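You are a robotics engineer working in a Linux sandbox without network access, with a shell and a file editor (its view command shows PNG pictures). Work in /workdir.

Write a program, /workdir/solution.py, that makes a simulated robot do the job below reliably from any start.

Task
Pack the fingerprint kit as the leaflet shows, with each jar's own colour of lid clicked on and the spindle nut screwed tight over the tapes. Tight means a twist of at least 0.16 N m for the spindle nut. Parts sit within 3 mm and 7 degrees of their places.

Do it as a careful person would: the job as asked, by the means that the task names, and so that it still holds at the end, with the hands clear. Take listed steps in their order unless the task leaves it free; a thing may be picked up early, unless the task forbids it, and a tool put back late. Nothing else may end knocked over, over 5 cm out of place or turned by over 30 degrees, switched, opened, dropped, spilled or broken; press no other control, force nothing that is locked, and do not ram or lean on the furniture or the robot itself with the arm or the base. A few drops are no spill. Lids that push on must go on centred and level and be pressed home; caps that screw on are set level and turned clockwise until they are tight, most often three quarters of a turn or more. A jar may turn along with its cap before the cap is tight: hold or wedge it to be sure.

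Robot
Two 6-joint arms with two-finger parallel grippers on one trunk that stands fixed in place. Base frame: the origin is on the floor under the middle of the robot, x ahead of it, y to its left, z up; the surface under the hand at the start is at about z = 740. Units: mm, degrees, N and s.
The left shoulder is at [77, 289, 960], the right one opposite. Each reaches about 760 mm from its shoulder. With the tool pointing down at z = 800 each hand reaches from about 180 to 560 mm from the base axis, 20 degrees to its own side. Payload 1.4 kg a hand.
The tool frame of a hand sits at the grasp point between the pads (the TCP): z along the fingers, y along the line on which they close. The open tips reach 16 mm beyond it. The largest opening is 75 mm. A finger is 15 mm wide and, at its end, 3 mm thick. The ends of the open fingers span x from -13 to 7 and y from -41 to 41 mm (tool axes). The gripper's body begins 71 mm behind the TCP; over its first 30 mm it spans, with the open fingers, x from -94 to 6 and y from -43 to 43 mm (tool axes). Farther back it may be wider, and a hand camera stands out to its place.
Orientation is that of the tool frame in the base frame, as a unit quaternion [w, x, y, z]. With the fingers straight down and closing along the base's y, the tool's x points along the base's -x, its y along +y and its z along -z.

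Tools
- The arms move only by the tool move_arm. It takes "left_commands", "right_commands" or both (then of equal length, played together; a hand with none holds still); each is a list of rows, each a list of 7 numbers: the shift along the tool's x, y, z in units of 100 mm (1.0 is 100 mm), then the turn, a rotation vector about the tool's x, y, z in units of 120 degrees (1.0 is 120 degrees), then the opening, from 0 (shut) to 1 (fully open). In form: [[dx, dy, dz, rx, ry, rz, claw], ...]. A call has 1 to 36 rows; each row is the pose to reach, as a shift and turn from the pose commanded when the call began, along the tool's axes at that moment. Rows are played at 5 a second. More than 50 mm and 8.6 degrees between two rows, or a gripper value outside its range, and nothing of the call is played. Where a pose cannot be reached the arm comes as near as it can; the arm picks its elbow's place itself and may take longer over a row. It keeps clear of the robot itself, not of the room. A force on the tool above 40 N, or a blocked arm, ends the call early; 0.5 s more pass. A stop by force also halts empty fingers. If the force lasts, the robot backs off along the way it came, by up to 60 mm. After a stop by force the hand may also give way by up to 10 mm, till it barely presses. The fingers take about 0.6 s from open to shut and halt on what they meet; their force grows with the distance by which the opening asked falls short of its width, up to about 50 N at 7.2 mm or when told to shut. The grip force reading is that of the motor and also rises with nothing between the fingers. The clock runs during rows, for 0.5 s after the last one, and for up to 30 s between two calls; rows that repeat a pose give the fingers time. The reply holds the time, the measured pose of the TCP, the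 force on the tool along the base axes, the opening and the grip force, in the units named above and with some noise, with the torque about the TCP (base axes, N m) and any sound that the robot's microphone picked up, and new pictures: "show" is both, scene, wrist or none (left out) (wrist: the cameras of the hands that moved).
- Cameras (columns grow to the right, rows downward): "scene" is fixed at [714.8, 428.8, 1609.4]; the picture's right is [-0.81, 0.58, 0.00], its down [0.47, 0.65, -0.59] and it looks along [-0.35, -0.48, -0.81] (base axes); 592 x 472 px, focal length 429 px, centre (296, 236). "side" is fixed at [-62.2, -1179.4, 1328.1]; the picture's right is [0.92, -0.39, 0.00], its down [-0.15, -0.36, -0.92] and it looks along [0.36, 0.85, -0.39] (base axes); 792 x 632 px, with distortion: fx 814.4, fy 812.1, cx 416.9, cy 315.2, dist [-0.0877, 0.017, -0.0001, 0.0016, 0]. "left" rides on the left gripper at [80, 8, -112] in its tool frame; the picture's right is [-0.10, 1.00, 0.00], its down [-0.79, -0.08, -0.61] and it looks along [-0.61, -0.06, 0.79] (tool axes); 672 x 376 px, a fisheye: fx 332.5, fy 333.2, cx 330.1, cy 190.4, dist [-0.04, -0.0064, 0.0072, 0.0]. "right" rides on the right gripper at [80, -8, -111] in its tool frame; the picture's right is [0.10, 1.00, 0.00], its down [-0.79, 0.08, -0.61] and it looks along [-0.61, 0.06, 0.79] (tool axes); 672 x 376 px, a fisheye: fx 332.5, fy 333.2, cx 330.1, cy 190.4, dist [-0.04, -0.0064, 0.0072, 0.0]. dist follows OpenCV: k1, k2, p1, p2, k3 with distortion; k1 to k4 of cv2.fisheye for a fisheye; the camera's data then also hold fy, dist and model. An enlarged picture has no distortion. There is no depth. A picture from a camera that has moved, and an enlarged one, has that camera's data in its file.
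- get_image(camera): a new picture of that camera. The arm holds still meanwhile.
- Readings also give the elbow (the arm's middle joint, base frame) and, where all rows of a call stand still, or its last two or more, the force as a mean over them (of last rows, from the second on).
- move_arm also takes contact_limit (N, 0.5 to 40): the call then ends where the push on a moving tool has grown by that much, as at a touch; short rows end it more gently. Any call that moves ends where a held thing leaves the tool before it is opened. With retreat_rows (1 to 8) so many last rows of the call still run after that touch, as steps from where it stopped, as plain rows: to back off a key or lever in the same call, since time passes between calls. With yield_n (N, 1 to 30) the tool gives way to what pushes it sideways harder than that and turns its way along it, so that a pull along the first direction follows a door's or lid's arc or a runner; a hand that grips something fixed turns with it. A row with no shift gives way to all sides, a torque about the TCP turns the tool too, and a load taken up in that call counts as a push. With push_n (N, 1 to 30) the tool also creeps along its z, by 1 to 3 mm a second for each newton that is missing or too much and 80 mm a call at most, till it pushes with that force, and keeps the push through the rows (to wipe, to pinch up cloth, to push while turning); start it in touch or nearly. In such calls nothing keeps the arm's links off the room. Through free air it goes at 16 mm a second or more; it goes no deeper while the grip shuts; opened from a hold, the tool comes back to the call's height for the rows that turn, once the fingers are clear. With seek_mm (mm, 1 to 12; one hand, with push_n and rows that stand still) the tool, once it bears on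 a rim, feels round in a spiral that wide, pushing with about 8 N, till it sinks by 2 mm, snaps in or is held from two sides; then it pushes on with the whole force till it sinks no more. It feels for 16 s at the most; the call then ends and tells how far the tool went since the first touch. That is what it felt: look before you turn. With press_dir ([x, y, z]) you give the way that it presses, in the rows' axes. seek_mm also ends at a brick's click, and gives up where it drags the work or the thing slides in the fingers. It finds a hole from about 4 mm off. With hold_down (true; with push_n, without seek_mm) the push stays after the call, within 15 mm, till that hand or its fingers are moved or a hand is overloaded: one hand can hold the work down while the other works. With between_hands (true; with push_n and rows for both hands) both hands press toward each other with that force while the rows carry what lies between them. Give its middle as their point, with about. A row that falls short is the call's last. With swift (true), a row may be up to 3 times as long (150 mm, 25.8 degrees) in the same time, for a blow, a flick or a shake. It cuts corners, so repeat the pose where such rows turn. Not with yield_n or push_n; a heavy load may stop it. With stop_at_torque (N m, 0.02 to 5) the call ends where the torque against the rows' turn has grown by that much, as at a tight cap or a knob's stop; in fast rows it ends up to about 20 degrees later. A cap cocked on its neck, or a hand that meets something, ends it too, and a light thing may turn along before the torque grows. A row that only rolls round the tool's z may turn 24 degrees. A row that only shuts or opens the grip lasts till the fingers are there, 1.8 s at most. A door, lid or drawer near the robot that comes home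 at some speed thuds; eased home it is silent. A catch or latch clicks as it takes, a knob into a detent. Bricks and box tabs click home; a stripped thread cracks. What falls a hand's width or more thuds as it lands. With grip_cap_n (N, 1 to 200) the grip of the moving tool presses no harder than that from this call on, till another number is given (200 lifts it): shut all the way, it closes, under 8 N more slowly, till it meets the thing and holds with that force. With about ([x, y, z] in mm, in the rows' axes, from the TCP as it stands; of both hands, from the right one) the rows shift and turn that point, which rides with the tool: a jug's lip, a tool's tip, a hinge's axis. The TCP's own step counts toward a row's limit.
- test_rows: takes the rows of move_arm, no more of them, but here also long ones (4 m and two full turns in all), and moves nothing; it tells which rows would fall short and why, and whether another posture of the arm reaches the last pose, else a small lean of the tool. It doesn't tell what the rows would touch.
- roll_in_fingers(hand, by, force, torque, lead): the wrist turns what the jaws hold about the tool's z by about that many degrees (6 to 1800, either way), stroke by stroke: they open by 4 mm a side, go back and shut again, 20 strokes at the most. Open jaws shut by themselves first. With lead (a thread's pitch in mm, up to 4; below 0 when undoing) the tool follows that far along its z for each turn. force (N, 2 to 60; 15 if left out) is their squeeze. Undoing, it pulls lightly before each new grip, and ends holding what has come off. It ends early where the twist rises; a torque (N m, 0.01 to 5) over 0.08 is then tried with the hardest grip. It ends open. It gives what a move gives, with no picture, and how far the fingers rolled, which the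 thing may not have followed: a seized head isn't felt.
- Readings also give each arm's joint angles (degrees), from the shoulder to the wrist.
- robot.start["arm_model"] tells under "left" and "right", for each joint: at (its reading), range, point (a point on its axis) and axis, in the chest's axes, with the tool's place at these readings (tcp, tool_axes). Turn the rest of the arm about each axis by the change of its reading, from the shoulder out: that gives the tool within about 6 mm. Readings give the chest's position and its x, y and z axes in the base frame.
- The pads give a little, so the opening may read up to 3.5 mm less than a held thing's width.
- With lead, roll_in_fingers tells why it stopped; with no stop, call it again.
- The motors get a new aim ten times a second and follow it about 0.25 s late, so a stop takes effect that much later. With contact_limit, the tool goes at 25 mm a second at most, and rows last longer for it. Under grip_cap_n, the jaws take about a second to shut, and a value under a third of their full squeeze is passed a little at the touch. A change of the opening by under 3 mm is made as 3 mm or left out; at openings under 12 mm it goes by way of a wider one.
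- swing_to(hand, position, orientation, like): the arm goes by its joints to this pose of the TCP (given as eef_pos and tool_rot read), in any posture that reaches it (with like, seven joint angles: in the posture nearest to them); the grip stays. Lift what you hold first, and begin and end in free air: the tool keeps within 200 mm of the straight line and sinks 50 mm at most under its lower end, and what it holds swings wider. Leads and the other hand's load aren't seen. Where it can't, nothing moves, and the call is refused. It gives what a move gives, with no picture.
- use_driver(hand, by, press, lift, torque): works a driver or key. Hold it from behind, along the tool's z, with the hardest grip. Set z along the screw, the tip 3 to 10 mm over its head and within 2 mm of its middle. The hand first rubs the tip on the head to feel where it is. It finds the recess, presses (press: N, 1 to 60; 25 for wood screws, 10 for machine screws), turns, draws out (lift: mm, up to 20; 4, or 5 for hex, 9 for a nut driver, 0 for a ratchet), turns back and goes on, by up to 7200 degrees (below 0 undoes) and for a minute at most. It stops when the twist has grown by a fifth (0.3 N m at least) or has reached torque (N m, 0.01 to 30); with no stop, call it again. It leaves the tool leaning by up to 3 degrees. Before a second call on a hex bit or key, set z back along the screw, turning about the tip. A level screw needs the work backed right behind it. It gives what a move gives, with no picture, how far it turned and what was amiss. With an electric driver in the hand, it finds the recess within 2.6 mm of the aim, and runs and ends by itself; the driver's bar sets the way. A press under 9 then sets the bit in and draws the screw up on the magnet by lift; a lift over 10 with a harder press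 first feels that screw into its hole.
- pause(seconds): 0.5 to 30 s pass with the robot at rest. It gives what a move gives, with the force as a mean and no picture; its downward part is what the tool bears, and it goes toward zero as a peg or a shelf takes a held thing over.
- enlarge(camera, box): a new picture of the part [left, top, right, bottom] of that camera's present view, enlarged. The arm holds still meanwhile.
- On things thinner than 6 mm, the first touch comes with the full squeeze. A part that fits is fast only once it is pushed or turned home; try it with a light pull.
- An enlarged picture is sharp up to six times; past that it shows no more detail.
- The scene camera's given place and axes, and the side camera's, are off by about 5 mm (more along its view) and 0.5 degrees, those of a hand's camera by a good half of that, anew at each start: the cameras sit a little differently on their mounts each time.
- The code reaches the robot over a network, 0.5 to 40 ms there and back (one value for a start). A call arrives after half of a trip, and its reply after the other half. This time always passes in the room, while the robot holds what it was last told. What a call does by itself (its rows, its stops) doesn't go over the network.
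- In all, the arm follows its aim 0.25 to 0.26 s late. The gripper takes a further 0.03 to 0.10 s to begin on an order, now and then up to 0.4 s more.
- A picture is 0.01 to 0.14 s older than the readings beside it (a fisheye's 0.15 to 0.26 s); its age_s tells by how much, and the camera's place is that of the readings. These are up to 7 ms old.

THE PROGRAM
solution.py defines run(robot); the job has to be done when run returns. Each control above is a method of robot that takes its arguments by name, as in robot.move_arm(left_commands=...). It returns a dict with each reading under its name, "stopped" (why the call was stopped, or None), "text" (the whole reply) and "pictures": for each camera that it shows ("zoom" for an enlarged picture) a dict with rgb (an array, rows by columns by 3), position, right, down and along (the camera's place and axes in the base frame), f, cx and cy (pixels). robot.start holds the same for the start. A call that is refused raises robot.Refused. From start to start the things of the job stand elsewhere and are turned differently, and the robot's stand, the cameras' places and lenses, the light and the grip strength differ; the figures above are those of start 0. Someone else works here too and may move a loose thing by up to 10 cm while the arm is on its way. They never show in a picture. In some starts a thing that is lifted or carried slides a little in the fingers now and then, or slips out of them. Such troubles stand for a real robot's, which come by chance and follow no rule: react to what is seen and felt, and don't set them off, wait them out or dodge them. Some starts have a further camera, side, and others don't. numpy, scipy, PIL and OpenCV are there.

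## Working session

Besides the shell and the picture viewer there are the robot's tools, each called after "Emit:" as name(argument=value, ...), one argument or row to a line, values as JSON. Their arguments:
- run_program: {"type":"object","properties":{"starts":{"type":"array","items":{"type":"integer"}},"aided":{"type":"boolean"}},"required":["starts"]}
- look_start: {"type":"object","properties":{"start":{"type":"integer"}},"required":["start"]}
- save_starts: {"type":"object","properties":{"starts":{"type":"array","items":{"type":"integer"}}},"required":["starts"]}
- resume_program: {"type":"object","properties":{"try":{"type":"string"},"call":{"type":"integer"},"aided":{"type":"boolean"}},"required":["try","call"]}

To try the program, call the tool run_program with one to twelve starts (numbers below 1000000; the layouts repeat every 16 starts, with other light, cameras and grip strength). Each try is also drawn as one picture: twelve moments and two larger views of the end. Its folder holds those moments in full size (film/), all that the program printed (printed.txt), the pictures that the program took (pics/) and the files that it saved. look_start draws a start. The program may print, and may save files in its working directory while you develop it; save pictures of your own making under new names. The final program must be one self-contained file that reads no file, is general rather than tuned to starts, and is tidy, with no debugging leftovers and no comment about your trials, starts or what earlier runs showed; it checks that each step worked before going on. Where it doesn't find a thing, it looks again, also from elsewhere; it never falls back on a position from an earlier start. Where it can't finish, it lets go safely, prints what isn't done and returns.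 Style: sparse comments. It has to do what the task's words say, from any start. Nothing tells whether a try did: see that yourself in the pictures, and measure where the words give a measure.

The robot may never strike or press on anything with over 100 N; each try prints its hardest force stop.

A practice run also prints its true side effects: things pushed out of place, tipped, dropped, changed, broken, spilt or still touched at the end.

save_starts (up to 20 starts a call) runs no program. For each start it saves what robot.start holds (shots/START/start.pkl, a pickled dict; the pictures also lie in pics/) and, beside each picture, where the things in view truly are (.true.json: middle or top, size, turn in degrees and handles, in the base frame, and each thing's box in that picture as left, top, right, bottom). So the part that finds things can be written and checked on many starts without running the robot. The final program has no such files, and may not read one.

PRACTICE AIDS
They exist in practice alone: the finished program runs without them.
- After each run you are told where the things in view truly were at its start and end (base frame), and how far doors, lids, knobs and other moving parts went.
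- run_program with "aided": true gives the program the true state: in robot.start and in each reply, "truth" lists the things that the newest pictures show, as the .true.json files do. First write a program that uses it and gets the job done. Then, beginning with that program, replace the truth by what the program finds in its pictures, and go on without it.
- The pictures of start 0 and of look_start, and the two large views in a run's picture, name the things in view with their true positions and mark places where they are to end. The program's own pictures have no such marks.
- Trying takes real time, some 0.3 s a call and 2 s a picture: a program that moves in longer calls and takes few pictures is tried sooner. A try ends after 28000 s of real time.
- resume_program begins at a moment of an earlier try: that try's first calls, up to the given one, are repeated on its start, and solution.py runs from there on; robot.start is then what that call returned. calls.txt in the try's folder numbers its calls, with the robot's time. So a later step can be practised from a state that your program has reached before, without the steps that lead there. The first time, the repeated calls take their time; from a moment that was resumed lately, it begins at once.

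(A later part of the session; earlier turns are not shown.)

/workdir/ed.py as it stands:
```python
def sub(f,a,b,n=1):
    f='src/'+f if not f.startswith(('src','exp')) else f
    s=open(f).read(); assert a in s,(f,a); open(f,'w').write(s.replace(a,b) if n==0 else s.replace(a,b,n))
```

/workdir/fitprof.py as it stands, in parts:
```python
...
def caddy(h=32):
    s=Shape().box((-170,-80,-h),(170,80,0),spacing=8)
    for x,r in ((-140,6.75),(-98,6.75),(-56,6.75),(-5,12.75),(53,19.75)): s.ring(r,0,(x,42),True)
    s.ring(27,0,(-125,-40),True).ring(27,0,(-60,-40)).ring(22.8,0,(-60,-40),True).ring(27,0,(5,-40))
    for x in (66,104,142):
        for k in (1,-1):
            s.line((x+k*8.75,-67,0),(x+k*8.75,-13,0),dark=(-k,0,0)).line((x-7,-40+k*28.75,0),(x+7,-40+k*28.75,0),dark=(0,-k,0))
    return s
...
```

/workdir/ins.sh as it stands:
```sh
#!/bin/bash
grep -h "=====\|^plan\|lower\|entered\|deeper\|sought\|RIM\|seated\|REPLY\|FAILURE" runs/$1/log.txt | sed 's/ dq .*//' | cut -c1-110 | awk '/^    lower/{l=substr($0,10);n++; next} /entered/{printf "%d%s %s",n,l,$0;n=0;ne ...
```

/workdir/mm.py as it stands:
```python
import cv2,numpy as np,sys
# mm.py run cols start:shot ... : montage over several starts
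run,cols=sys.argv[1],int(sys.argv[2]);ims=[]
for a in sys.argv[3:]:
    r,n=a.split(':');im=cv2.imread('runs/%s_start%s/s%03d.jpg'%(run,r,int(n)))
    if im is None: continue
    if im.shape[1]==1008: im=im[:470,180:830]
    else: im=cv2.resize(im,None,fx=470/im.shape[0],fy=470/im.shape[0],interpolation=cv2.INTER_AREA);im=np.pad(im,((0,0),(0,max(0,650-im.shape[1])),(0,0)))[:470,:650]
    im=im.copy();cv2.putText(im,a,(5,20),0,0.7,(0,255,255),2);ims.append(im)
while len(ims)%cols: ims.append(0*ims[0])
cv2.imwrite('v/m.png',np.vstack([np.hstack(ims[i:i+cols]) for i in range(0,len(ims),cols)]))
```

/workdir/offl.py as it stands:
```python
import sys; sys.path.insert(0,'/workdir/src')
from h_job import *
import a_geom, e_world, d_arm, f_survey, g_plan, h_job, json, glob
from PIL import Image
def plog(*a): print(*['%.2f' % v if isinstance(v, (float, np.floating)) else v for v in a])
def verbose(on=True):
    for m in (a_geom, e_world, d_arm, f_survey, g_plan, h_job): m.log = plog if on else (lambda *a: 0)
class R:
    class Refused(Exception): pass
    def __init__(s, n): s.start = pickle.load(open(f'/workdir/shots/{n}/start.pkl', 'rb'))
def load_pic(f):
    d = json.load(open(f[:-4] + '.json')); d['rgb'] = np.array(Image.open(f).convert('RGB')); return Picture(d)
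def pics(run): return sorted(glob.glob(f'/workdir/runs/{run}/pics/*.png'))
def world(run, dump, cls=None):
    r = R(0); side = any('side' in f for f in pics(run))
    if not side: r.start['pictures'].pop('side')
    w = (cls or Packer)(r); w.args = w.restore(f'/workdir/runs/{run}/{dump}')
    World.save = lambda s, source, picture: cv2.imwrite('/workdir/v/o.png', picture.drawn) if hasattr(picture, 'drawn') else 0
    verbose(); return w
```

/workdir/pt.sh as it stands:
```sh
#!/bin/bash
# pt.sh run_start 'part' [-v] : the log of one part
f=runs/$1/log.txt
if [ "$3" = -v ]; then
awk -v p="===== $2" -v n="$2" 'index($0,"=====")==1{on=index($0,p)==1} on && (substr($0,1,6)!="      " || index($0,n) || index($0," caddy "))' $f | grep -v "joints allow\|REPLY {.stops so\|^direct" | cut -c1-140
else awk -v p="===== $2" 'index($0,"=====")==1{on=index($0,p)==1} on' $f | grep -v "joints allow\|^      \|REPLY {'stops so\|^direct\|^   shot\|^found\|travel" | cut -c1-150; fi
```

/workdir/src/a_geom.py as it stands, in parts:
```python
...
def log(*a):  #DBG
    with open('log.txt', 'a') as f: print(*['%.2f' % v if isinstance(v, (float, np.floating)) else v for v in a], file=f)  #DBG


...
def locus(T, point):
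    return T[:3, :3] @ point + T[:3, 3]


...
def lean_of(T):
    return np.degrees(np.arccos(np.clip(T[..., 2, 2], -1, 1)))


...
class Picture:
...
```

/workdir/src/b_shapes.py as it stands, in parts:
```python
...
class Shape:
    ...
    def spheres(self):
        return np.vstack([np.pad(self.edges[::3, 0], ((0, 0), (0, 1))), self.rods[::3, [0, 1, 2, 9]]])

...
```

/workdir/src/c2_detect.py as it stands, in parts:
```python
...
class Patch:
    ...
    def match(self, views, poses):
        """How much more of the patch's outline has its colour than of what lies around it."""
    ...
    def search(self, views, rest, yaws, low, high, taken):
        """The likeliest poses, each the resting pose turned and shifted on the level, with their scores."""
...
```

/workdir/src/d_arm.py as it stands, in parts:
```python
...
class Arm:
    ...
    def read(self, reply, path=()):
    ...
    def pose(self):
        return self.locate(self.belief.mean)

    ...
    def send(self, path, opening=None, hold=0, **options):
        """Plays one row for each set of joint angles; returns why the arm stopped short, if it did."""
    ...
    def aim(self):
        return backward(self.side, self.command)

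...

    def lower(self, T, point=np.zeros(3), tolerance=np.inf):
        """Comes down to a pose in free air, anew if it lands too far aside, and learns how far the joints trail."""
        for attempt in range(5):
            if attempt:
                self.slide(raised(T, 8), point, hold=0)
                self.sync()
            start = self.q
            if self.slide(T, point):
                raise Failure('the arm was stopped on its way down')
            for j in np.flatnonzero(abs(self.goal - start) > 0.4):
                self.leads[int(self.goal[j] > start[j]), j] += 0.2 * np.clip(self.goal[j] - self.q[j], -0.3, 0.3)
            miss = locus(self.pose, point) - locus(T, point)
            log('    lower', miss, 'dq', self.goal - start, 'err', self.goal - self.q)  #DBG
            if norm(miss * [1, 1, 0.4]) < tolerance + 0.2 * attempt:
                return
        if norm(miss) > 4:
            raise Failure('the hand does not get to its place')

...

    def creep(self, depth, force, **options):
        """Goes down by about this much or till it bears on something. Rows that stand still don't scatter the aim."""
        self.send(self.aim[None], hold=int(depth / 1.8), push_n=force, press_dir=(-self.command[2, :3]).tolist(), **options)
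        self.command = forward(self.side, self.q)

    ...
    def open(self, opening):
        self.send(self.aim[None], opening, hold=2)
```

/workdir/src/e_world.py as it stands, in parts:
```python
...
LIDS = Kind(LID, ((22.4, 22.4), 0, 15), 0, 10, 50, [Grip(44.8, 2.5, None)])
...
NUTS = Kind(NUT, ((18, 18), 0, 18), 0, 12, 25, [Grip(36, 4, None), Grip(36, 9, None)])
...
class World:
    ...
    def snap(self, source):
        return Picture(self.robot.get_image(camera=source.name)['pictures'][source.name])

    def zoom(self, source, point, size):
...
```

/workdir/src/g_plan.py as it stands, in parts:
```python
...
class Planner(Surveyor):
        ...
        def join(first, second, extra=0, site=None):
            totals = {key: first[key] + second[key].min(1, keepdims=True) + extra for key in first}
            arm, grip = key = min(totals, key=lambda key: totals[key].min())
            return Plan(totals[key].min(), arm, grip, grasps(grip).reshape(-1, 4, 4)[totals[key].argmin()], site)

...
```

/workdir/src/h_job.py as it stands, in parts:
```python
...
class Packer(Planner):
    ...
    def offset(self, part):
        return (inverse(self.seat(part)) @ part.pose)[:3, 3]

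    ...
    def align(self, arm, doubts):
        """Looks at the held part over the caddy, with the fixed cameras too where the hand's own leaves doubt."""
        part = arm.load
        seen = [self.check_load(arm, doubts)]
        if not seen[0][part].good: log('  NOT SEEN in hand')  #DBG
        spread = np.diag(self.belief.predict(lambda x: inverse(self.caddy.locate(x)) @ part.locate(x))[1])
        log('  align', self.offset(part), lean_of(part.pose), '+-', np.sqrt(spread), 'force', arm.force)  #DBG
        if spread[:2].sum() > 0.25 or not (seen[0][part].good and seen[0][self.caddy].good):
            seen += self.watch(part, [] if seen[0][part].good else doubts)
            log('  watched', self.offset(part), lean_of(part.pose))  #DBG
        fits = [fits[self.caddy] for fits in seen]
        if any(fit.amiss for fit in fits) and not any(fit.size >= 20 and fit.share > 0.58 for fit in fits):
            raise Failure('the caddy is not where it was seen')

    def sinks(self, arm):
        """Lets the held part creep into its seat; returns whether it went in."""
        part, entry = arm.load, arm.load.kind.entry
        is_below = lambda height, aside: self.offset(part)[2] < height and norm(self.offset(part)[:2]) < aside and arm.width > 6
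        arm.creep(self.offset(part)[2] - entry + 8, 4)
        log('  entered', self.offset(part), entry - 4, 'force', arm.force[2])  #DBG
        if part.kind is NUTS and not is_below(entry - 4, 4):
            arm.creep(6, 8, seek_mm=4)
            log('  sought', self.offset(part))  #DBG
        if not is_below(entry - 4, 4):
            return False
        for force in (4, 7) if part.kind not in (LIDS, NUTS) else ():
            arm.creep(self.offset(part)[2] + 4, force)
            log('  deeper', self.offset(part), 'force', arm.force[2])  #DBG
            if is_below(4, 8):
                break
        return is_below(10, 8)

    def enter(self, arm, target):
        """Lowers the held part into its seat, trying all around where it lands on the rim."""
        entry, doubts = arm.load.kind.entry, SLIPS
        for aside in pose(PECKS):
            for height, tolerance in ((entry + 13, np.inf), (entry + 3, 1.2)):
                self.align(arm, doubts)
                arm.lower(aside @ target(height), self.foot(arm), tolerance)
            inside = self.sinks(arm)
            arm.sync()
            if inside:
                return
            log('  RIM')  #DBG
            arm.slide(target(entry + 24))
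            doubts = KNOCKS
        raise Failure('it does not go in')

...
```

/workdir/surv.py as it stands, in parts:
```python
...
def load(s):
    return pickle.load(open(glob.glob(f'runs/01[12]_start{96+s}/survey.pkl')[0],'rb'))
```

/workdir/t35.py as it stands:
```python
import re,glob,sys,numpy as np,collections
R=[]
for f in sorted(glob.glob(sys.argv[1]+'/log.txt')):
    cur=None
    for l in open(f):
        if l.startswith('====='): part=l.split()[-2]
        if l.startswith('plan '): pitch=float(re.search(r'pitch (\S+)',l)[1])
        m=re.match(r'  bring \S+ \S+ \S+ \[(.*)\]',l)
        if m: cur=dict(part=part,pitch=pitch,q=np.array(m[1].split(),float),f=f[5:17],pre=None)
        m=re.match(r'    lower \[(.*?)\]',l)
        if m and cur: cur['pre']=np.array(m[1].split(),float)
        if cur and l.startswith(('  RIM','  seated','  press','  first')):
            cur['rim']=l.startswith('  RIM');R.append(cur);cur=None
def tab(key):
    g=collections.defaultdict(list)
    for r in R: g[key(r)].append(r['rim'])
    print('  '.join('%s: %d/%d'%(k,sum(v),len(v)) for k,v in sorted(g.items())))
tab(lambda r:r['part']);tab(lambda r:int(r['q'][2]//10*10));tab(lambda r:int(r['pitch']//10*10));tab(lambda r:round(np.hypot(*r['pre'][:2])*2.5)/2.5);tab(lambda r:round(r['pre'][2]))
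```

```bash
cd /workdir && ./pt.sh 049_start150 'white lid' | cut -c1-150 | head -64; ./pt.sh 049_start149 'red lid' | cut -c1-150 | grep "plan\|bring\|entered\|RIM\|press"
```

```text
===== white lid 83.47
plan white lid 8.51 left Grip(width=44.8, tips=2.5, heading=None) pitch -5.00 heading -96.00 site None q [ 20.02  64.18  57.92  58.17  93.45 -74.16]
    lower [ 0.94 -2.72 -2.65] dq [ 0.39  1.41  1.75 -2.59  0.   -0.9 ] err [-0.28 -0.17 -0.27  0.9  -0.12 -0.39]
    lower [ 0.19 -1.17 -1.81] dq [-0.67  1.97  0.84 -2.31  0.    0.  ] err [-0.13 -0.07 -0.27  0.46  0.02  0.38]
  off [-1.34  0.28  1.7  -0.17  0.22  0.19]
  gripped 43.20
  in hand [0.2  1.66 1.87 0.42 0.44 0.2 ] 43.20
  bring 1 0.47 -86.07 [ 49.17  42.36  87.66  52.26  91.26 -35.34]
  align [ 1.7   1.67 35.8 ] 0.78 +- [0.08 0.11 0.19 0.21 0.25 0.71] force [-1.2  3.   1.2]
    lower [ 1.72 -2.68 -1.9 ] dq [ 0.05  1.35  0.96 -1.51  0.    0.  ] err [-0.08  0.01 -0.3   1.12 -0.05 -0.17]
  align [ 2.65  1.63 20.98] 0.84 +- [0.08 0.11 0.18 0.22 0.21 0.71] force [1.1 0.6 1.2]
    lower [ 2.11 -2.61 -0.73] dq [-0.31  0.92  0.54 -0.61  0.    0.  ] err [ 0.05  0.02 -0.03  0.79  0.11  0.02]
    lower [ 1.04 -1.54 -2.08] dq [ 0.17  1.24  0.53 -1.63  0.    0.  ] err [-0.06  0.21 -0.71  1.28  0.05 -0.08]
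    lower [ 1.71 -2.61 -1.3 ] dq [ 0.38  1.11  0.71 -1.65  0.    0.  ] err [-0.04  0.01 -0.17  0.93  0.06 -0.01]
    lower [ 0.99 -2.12 -1.71] dq [ 0.39  1.12  0.43 -1.51  0.    0.  ] err [-0.12 -0.03 -0.24  0.86 -0.04 -0.06]
    lower [ 1.55 -2.38 -0.12] dq [ 0.35  1.03  0.51 -1.55  0.    0.  ] err [-0.05  0.06  0.    0.6   0.02 -0.08]
  entered [ 1.29  0.94 10.1 ] 6 force 5.90
  RIM
  align [ 0.55  1.13 35.78] 0.54 +- [0.08 0.11 0.18 0.21 0.19 0.71] force [ 1.2 -1.3 -2. ]
    lower [ 1.05 -1.93 -1.72] dq [ 0.38  1.2   1.4  -2.38  0.    0.  ] err [-0.14 -0.39  0.3   0.3  -0.1  -0.02]
  align [ 1.81  0.74 21.12] 0.55 +- [0.07 0.11 0.18 0.21 0.18 0.71] force [ 0.  -0.6  2.5]
    lower [ 1.02 -0.93 -2.19] dq [-0.39  0.5   1.16 -1.53  0.    0.  ] err [ 0.   -0.21 -0.11  0.6  -0.01 -0.09]
    lower [ 1.06 -2.77 -0.2 ] dq [ 0.21  0.8   0.92 -1.81  0.    0.  ] err [-0.19 -0.04  0.16  0.43  0.06  0.04]
    lower [ 0.83 -1.85 -0.2 ] dq [ 0.28  0.92  0.75 -1.57  0.    0.  ] err [-0.07 -0.18  0.33  0.1   0.03 -0.06]
    lower [ 0.47 -1.39 -1.12] dq [ 0.34  0.84  1.01 -2.    0.    0.  ] err [-0.03 -0.11  0.    0.39  0.1  -0.03]
  entered [0.13 0.41 9.8 ] 6 force 5.90
  RIM
  align [ 0.55  0.33 35.41] 0.21 +- [0.08 0.11 0.18 0.21 0.17 0.71] force [-0.5  1.  -2.1]
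    lower [-0.03 -1.06 -0.34] dq [-0.49  1.17  1.34 -2.45  0.    0.  ] err [-0.12 -0.25  0.32 -0.13 -0.03 -0.03]
    DOUBT caddy left share 0.86 0.87 merit 18.26 24.53 [-0.56  0.84 -0.38  0.04  0.02  0.1 ]
  align [ 0.65  0.47 22.9 ] 0.24 +- [0.1  0.13 0.2  0.22 0.17 0.72] force [ 0.2 -0.4  2.1]
    lower [ 0.1  -0.61  0.12] dq [-0.24  0.76  1.12 -1.9   0.    0.  ] err [-0.07  0.01  0.03  0.05 -0.    0.05]
  entered [-0.37  0.92  6.9 ] 6 force 3.20
  RIM
  align [-0.27  0.16 34.25] 0.22 +- [0.08 0.11 0.18 0.21 0.16 0.72] force [-0.6  0.4 -2.5]
    lower [ 0.29  0.04 -0.97] dq [-0.19  0.64  1.93 -2.75  0.    0.  ] err [ 0.1  -0.05 -0.18  0.29 -0.02  0.03]
  align [-0.75 -0.21 22.44] 0.19 +- [0.08 0.12 0.18 0.21 0.15 0.72] force [-2.2  2.   2.5]
    lower [ 0.44 -0.73 -0.21] dq [ 0.07  0.89  0.82 -1.52  0.    0.  ] err [-0.11  0.   -0.01  0.22 -0.02 -0.02]
  entered [-1.58 -0.51  9.68] 6 force 7.40
  RIM
  align [ 0.14 -0.4  33.8 ] 0.16 +- [0.07 0.11 0.18 0.21 0.15 0.72] force [ 2.1 -0.3 -3. ]
    lower [-0.01 -1.39 -1.89] dq [ 0.13  0.92  1.41 -2.26  0.    0.  ] err [-0.14 -0.36  0.16  0.21  0.03 -0.02]
  align [ 1.23 -1.68 21.27] 0.13 +- [0.07 0.11 0.18 0.21 0.14 0.72] force [-0.8  1.2  2.6]
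    lower [ 0.64  0.1  -0.72] dq [-0.45  0.56  1.08 -1.63  0.    0.  ] err [ 0.07 -0.22  0.19 -0.05 -0.01  0.02]
  entered [-0.47  0.34  9.7 ] 6 force 8.30
  RIM
  align [-0.25  0.4  33.84] 0.12 +- [0.07 0.11 0.18 0.21 0.14 0.72] force [ 0.4 -0.1 -3.2]
    lower [ 0.09 -1.    0.41] dq [ 0.61  1.14  1.   -2.19  0.    0.  ] err [-0.04 -0.03  0.2  -0.06  0.11 -0.  ]
  align [ 2.17 -0.46 23.49] 0.11 +- [0.07 0.11 0.17 0.21 0.14 0.73] force [1.6 0.7 2.4]
    lower [ 0.1  -0.39  0.78] dq [-0.27  0.89  1.05 -1.85  0.    0.  ] err [ 0.08  0.14 -0.02  0.02  0.05  0.07]
  entered [ 1.18 -0.3   9.98] 6 force 7.80
  RIM
  align [ 0.62 -0.02 33.24] 0.19 +- [0.07 0.1  0.18 0.21 0.14 0.73] force [ 0.6 -0.7 -3.4]
    lower [-0.97 -0.02  0.27] dq [-0.11  1.15  0.84 -2.11  0.    0.  ] err [-0.14  0.12 -0.15 -0.01  0.04 -0.02]
  align [ 0.71  0.08 23.28] 0.20 +- [0.07 0.12 0.18 0.21 0.14 0.73] force [0.2 0.  2.4]
    lower [-0.33  0.57 -1.26] dq [-0.14  0.98  0.79 -1.92  0.    0.  ] err [ 0.04  0.09 -0.45  0.44  0.04 -0.12]
  entered [0.26 1.   3.23] 6 force 2.10
  press 14 [ 1.07 -0.47  0.38] 0.46 [ 2.6 -3.9 10.3] [ 0.06 -0.08 -0.01]
    REPLY {'heard': 'snap'} ['heard: snap']
  press 22 [ 1.03 -0.88 -2.18] 0.68 [-0.9  0.4 18.1] [ 0.21 -0.12 -0.01]
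  seated True False [-0.49 -0.28  0.96] 0.59 caddy [378.26 -20.31 774.02]
plan red lid 14.84 left Grip(width=44.8, tips=2.5, heading=None) pitch 38.75 heading 12.00 site None q [  8.79  58.86  74.24  12.5  103.35  16.28]
  bring 1 4.08 -30.59 [28.34 61.99 56.37 24.92 88.83 -1.8 ]
  entered [-0.57 -1.31  9.03] 6 force 7.70
  RIM
  entered [-0.72 -1.13  8.7 ] 6 force 8.60
  RIM
  entered [-0.08 -1.2  -0.62] 6 force 8.60
  press 14 [ 1.09  1.21 -4.42] 0.25 [-1.2 -0.1 12.6] [-0.1  -0.06 -0.04]
```

```bash
cd /workdir && cat t37.py; cat > t39.py <<'E'
import re,glob,sys,numpy as np
# in-hand doubts not preceded by a RIM
for f in sorted(glob.glob('runs/04[0139]_start*/log.txt')):
    held=False;rim=False;out=[]
    for l in open(f):
        if l.startswith('plan'): pit=re.search(r'pitch (\S+)',l)[1];rim=False
        if l.startswith('  gripped'): held=True;k=0
        if l.startswith(('  seated','=====','  strokes','strokes','FAILURE')): held=False
        if l.startswith(('  RIM','  entered')): rim=True
        if held and l.startswith('   shot'): k+=1
        m=re.match(r'\s+DOUBT (.*) (left|right) share (\S+) (\S+) merit (\S+) (\S+) \[(.*)\]',l)
        if held and not rim and m and m[1]!='caddy':
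            v=np.array(m[7].split(),float)
            if np.linalg.norm(v[:3])>2.5: out.append('   %-12s p%3.0f look%d share %s>%s gain %5.1f  %s'%(m[1],float(pit),k,m[3],m[4],float(m[6])-float(m[5])+4,np.round(v,1)))
    if out: print(f[5:17]); print('\n'.join(out))
E
python3 t39.py
```

```text
from offl import *
L=pickle.load(open('v/inhand.pkl','rb'))
run,h=sys.argv[1],'h%03d.pkl'%int(sys.argv[2])
_,_,f,name,k=next(x for x in L if x[:2]==(run,h))
w=world(run,h);arm=next(a for a in w.arms if a.name==w.args[0]);part=w.parts[name];pic=load_pic(f);b=w.belief;m,c=b.mean.copy(),b.cov.copy()
blinds=w.robot_solids(arm)
for shift,sigma in [(0,np.zeros(6))]+KNOCKS+[(0,[3,.2,3,.2,6,.2])]:
    b.mean,b.cov=m.copy(),c.copy();b.mean[part.block]+=shift;b.loosen(part.block,sigma)
    fit,_=w.fit(arm,pic,part,blinds)
w.draw(pic,fit);cv2.imwrite('v/o.png',pic.drawn)
040_start120
   white cards  p -5 look1 share 0.58>0.86 gain  15.2  [-1.6  0.2 -3.6  0.1  1.7 -0.8]
   inner brush  p 25 look1 share 0.34>0.59 gain  14.2  [ 6.2 -0.8  0.1 -0.4 -3.   0. ]
040_start121
   white cards  p-10 look1 share 0.60>1.00 gain  25.1  [ 2.6  0.  -5.7  0.1 -3.2  0.2]
   wand         p 20 look0 share 0.54>0.84 gain  18.1  [ -2.7   1.1 -12.6   0.6   1.3  -0. ]
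040_start122
   inner brush  p 25 look1 share 0.36>0.82 gain  24.5  [ 0.4 -4.9  0.9 -2.2 -0.3  0. ]
040_start123
   black jar    p  5 look0 share 0.50>0.51 gain   4.5  [ 0.7  2.4  1.4  0.5 -0.2 -0. ]
040_start124
   loupe        p  5 look0 share 0.90>0.89 gain   8.2  [ 2.8 -2.   2.2 -0.7 -0.6 -0. ]
040_start126
   black cards  p -0 look0 share 1.00>1.00 gain   7.9  [-0.   0.7  3.   0.8 -0.8  0.1]
041_start130
   inner brush  p 30 look0 share 0.73>0.83 gain   5.7  [-3.5 -0.5  1.2 -0.3  2.4 -0. ]
041_start132
   ink box      p 41 look1 share 0.76>0.93 gain  12.6  [-2.8 -0.4 -0.3 -0.2  2.5  0.1]
041_start133
   black jar    p 52 look0 share 0.58>0.63 gain  16.1  [ 1.8  3.7  3.5  1.9 -0.9 -0. ]
041_start134
   black lid    p-30 look0 share 0.46>0.66 gain   9.1  [-1.1  0.   4.2 -0.  -0.1 -0. ]
   black lid    p-25 look0 share 0.62>0.74 gain   5.6  [-0.5 -0.3  3.   3.1 -1.9 -0. ]
   black cards  p -0 look0 share 0.46>0.84 gain  18.4  [-2.9  2.1 -5.7  2.6  5.6 -4.8]
   black cards  p -0 look1 share 0.46>0.97 gain  12.3  [ 6.2 -1.   4.7 -1.5 -9.7 -0.8]
041_start135
   black cards  p  5 look1 share 0.79>0.84 gain   5.5  [ -0.   -0.  -13.7  -0.   -0.   -0.1]
043_start136
   ink box      p  5 look1 share 0.58>0.94 gain  22.3  [-1.2  0.4 -5.3  0.3  1.  -0.2]
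   inner brush  p-20 look0 share 0.70>0.87 gain   9.6  [ 0.4 -2.5 -0.1 -0.7 -0.6 -0. ]
   inner brush  p-20 look1 share 0.32>0.57 gain  15.1  [-4.1 -0.6  0.  -0.3  1.7  0. ]
043_start139
   black cards  p 31 look1 share 0.78>1.00 gain  12.4  [ -0.7  -0.3 -11.2  -0.2   0.6  -0. ]
043_start141
   spindle nut  p 42 look1 share 0.22>0.95 gain  21.5  [  3.6  -0.6   0.3  -2.9 -16.   -0. ]
043_start142
   black cards  p -5 look0 share 0.64>1.00 gain  25.4  [-4.8  0.6 -7.2  0.6  1.  -0.1]
043_start143
   red jar      p 40 look0 share 0.80>0.80 gain   6.4  [ 1.4 -0.7  2.4 -0.  -0.1 -0. ]
049_start144
   white cards  p -0 look1 share 0.44>0.97 gain  43.1  [-1.6 -0.4 -7.7 -0.1  0.9 -0.2]
049_start145
   white cards  p 30 look0 share 0.76>0.84 gain  11.5  [ 0.9 -3.1 -0.  -2.6  0.4  1.7]
   white cards  p 30 look4 share 0.76>0.91 gain   6.6  [ 0.5  4.   2.2  4.5 -0.8 -1. ]
   black cards  p 30 look0 share 0.71>0.81 gain   8.2  [-1.1  9.   5.5  9.7  1.7  1.2]
   black cards  p 30 look1 share 0.57>0.93 gain  12.8  [ 0.8 -6.3 -2.3 -5.7 -1.2 -0.6]
   black cards  p 30 look4 share 0.62>0.85 gain   8.6  [-0.5  3.5  0.7 -0.4  0.7  1. ]
   outer brush  p 50 look0 share 0.86>0.86 gain   8.4  [ 2.2 -8.5 -0.  -4.  -1.5  0. ]
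   outer brush  p 50 look1 share 0.30>0.71 gain  24.6  [-17.7   8.8   2.1   3.7   7.3   0.2]
049_start148
   loupe        p 10 look1 share 0.49>0.90 gain  44.1  [ 0.8  0.3 -2.6  0.8 -1.3 -0. ]
   inner brush  p 34 look1 share 0.28>0.65 gain   8.1  [-5.7 -3.6 -0.8 -1.6  2.6  0. ]
049_start149
   spindle nut  p 51 look0 share 0.76>0.77 gain  10.5  [ 1.8  0.3  3.2  0.5 -0.2 -0. ]
049_start150
   black lid    p-30 look0 share 0.62>0.65 gain   7.8  [-1.8  0.3  2.1 -2.8  7.3  0.1]
   black lid    p-25 look1 share 0.29>0.70 gain  31.7  [-1.4 -0.7  3.2 -0.9  0.6  0. ]
   loupe        p 10 look0 share 0.93>0.93 gain  14.5  [ 3.9  1.7  2.9  0.2 -1.   0. ]
049_start151
   torch        p 39 look0 share 0.42>0.84 gain  20.9  [ -2.4  -0.3 -19.6  -0.4   1.4  -0. ]
```

```bash
cd /workdir && ls runs/049_start145/film | tail -5; python3 - <<'E'
import cv2
im=cv2.imread('runs/049_start145/film.png'); print(im.shape)
h=im.shape[0]; cv2.imwrite('v/m.png',im[int(h*0.55):])
E
```

```text
07_989s.png
08_1222s.png
09_1484s.png
10_1641s.png
11_1942s.png
(1000, 1280, 3)
```

View /workdir/v/m.png

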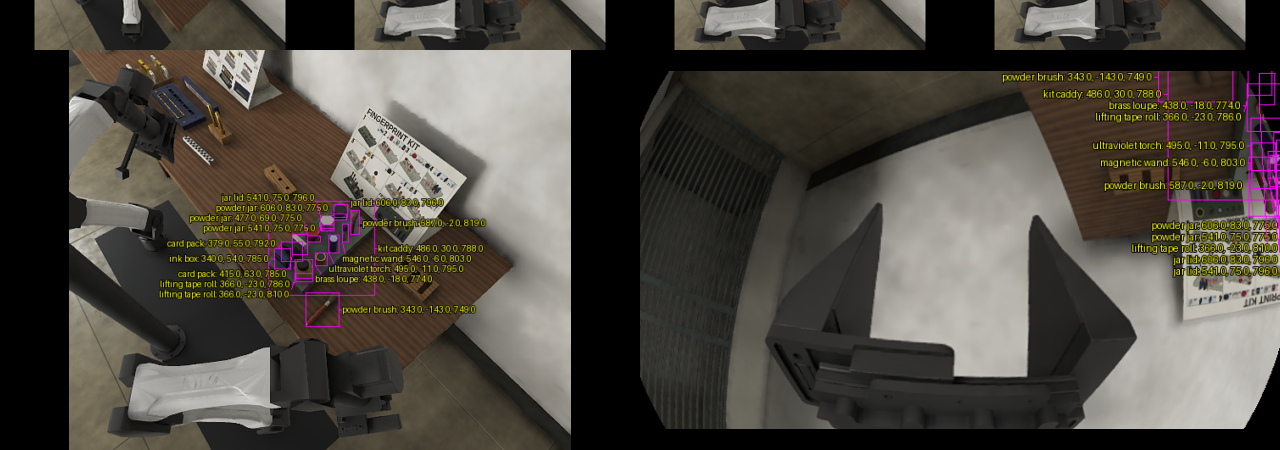

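```bash
cd /workdir && ./pt.sh 049_start145 'black cards' -v | tail -32 | cut -c1-150 | grep -v "caddy ok"; ./pt.sh 049_start145 'ink box' -v | grep "shot" | head -8 | tr '\n' ' '
```

```text
   shot 244 t 881.90
    lower [-0.42  0.85 -1.65] dq [-1.46  2.61  0.53 -1.24 -2.18 -4.38] err [ 0.02 -0.13 -0.2   0.13 -0.   -0.02]
      left black cards ok share 0.44 n 27 of 61 sur 1.75 [-0.1   0.24  0.11  0.12  0.21  0.02]
    DOUBT black cards left share 0.44 0.59 merit 4.60 8.86 [-1.45 -2.53  0.1  -0.43  0.07 -3.25]
   shot 245 t 883.90
    lower [ 0.95 -0.75  0.2 ] dq [ 0.81  2.43  3.35 -5.98 -0.67 -2.89] err [ 0.02  0.15 -0.19  0.47 -0.03 -0.18]
  off [-0.73  0.86 -0.16 -0.35 -0.27 -0.18]
  gripped 16.40
    DOUBT caddy left share 0.88 0.87 merit 16.27 22.42 [ 0.93  1.89  0.33  0.04  0.07 -0.33]
      left black cards ok share 0.64 n 47 of 76 sur 2.41 [ 0.21 -2.64  0.43 -0.71  0.    0.3 ]
   shot 246 t 890.20
  in hand [ 0.2  -1.01  0.96 -0.44 -0.    0.3 ] 15.60
  bring 1 0.72 -84.13 [ 41.17  37.22  93.56  42.48  85.22 -41.97]
  travel left [377.52  61.63 857.43] via 0.00 836.86 280.00 room 1.13
      left black cards ok share 0.71 n 50 of 70 sur 2.03 [ 0.16  0.16  0.14  0.19 -0.16 -0.12]
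   shot 247 t 895.80
  align [ 3.32  1.46 48.96] 0.35 +- [0.08 0.2  0.24 0.43 0.08 0.15] force [-5.8  3.9 -1.2]
    lower [ 1.21 -0.93  0.01] dq [-0.48  1.27  1.35 -2.77  0.    0.  ] err [ 0.   -0.02  0.04  0.24  0.02  0.16]
      left black cards ok share 0.75 n 53 of 70 sur 1.75 [-0.15 -0.03 -0.04  0.17  0.03  0.02]
   shot 248 t 897.90
  align [-0.93  1.23 35.02] 0.31 +- [0.07 0.19 0.22 0.42 0.07 0.12] force [-0.9  0.4  1.2]
    lower [ 0.97 -0.69  0.15] dq [ 0.01  0.65  1.4  -1.9   0.    0.  ] err [-0.07  0.01  0.04  0.2  -0.06 -0.04]
  entered [ 0.07 -0.46 13.36] 18 force 1.70
  deeper [-1.55  0.98 -2.22] force 4.20
      left black cards ok share 0.67 n 43 of 62 sur 3.07 [-0.76 -0.97  3.11  1.25  0.6  -0.42]
   shot 249 t 908.70
  seated True False [-0.51  2.11  1.17] 0.92 caddy [485.63  31.06 774.02]
   shot 250 t 919.90    shot 251 t 921.80    shot 252 t 927.80    shot 253 t 937.60    shot 254 t 939.70    shot 255 t 949.90 
```

```bash
cd /workdir && python3 mm.py 049 3 145:245 145:246 145:248 145:249 145:253 145:255
```

```text
(no output)
```

View /workdir/v/m.png

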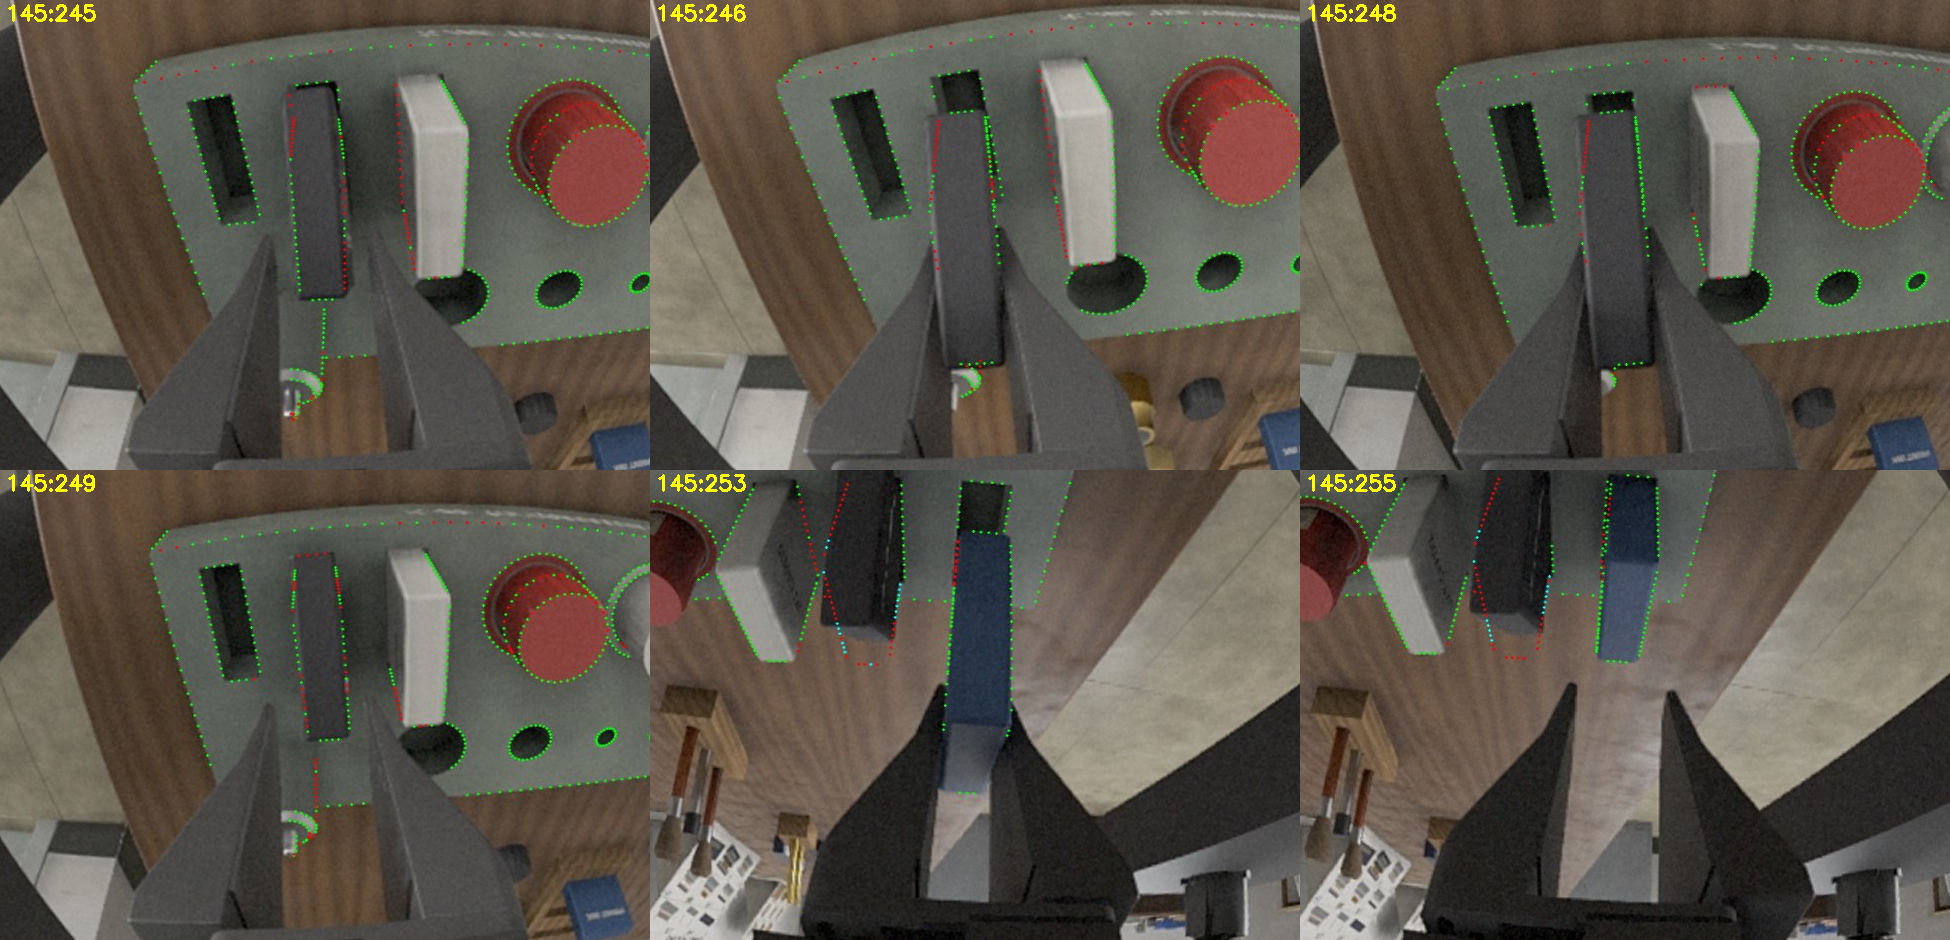

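```bash
cd /workdir && python3 - <<'E'
from ed import sub
s=open('src/h_job.py').read()
a=s.index('    def sinks(self, arm):'); b=s.index('    def enter(self, arm, target):')
s=s[:a]+'''    def sinks(self, arm):
        """Lets the held part creep into its seat; returns whether it went in. A push on the bottom would swivel it in the fingers."""
        part, entry = arm.load, arm.load.kind.entry
        floor, rows = entry - 4 if part.kind in (LIDS, NUTS) else 2.5, 7
        for force, ceiling in ((4, entry - 2), (4, entry - 4), (4, entry - 4), (7, 10)):
            before = self.offset(part)[2]
            arm.creep(rows, force)
            log('  crept', rows, before, self.offset(part), 'force', arm.force[2])  #DBG
            if part.kind is NUTS and self.offset(part)[2] > floor:
                arm.creep(4, 8, seek_mm=4)
                log('  sought', self.offset(part))  #DBG
            *aside, height = self.offset(part)
            if height > ceiling or norm(aside) > (4 if height > entry - 8 else 8) or arm.width < 6:
                return False
            if height < floor:
                break
            rows = int((height - floor + 1.5) / np.clip((before - height) / rows, 1.4, 3.2)) + 1
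        return True

'''+s[b:]
open('src/h_job.py','w').write(s)
sub('d_arm.py','''    def creep(self, depth, force, **options):
        """Goes down by about this much or till it bears on something. Rows that stand still don't scatter the aim."""
        self.send(self.aim[None], hold=int(depth / 1.8), push_n=force,''','''    def creep(self, rows, force, **options):
        """Goes down by up to 3 mm a row, or till it bears on something. Rows that stand still don't scatter the aim."""
        self.send(self.aim[None], hold=rows - 1, push_n=force,''')
sub('d_arm.py','''            for j in np.flatnonzero(abs(self.goal - start) > 0.4):
                self.leads[int(self.goal[j] > start[j]), j] += 0.2 * np.clip(self.goal[j] - self.q[j], -0.3, 0.3)
            miss = locus(self.pose, point) - locus(T, point)
''','''            miss = locus(self.pose, point) - locus(T, point)
            for j in np.flatnonzero((abs(self.goal - start) > 0.4) & (miss[2] < 1.8)):
                self.leads[int(self.goal[j] > start[j]), j] += 0.25 * np.clip(self.goal[j] - self.q[j], -0.6, 0.6)
''')
sub('e_world.py','''        return Picture(self.robot.get_image(camera=source.name)['pictures'][source.name])
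''','''        reply = self.robot.get_image(camera=source.name); self.truth = np.array(reply.get('truth') or [], object); return Picture(reply['pictures'][source.name])  #DBG
        return Picture(self.robot.get_image(camera=source.name)['pictures'][source.name])
''')
sub('h_job.py','''        log('  align', self.offset(part), lean_of(part.pose), '+-', np.sqrt(spread), 'force', arm.force)  #DBG
''','''        log('  align', self.offset(part), lean_of(part.pose), '+-', np.sqrt(spread), 'force', arm.force)  #DBG
        if len(self.truth): log('  truth', [(t['name'], t['centre'], t['tilt']) for t in self.truth if 'caddy' in t['name'] or norm(np.array(t['centre'])[:2] - part.pose[:2, 3]) < 15], 'believed', locus(part.pose, part.shape.spheres[:, 2].max() / 2 * Z), self.caddy.pose[:3, 3])  #DBG
''')
E
sed -i 's/def lower(self, T, point=np.zeros(3), tolerance=np.inf):/def lower(self, T, point=np.zeros(3), tolerance=np.inf):/' src/d_arm.py; grep -n "entered\|deeper" t35.py ins.sh st.py | head; ./mk.sh src/[a-h]*.py; mkdir -p old/src_050; cp src/*.py old/src_050
```

```text
ins.sh:2:grep -h "=====\|^plan\|lower\|entered\|deeper\|sought\|RIM\|seated\|REPLY\|FAILURE" runs/$1/log.txt | sed 's/ dq .*//' | cut -c1-110 | awk '/^    lower/{l=substr($0,10);n++; next} /entered/{printf "%d%s %s",n,l,$0;n=0;next} /deeper|sought/{printf " |%s",substr($0,9);next} {print}' | cut -c1-220
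```

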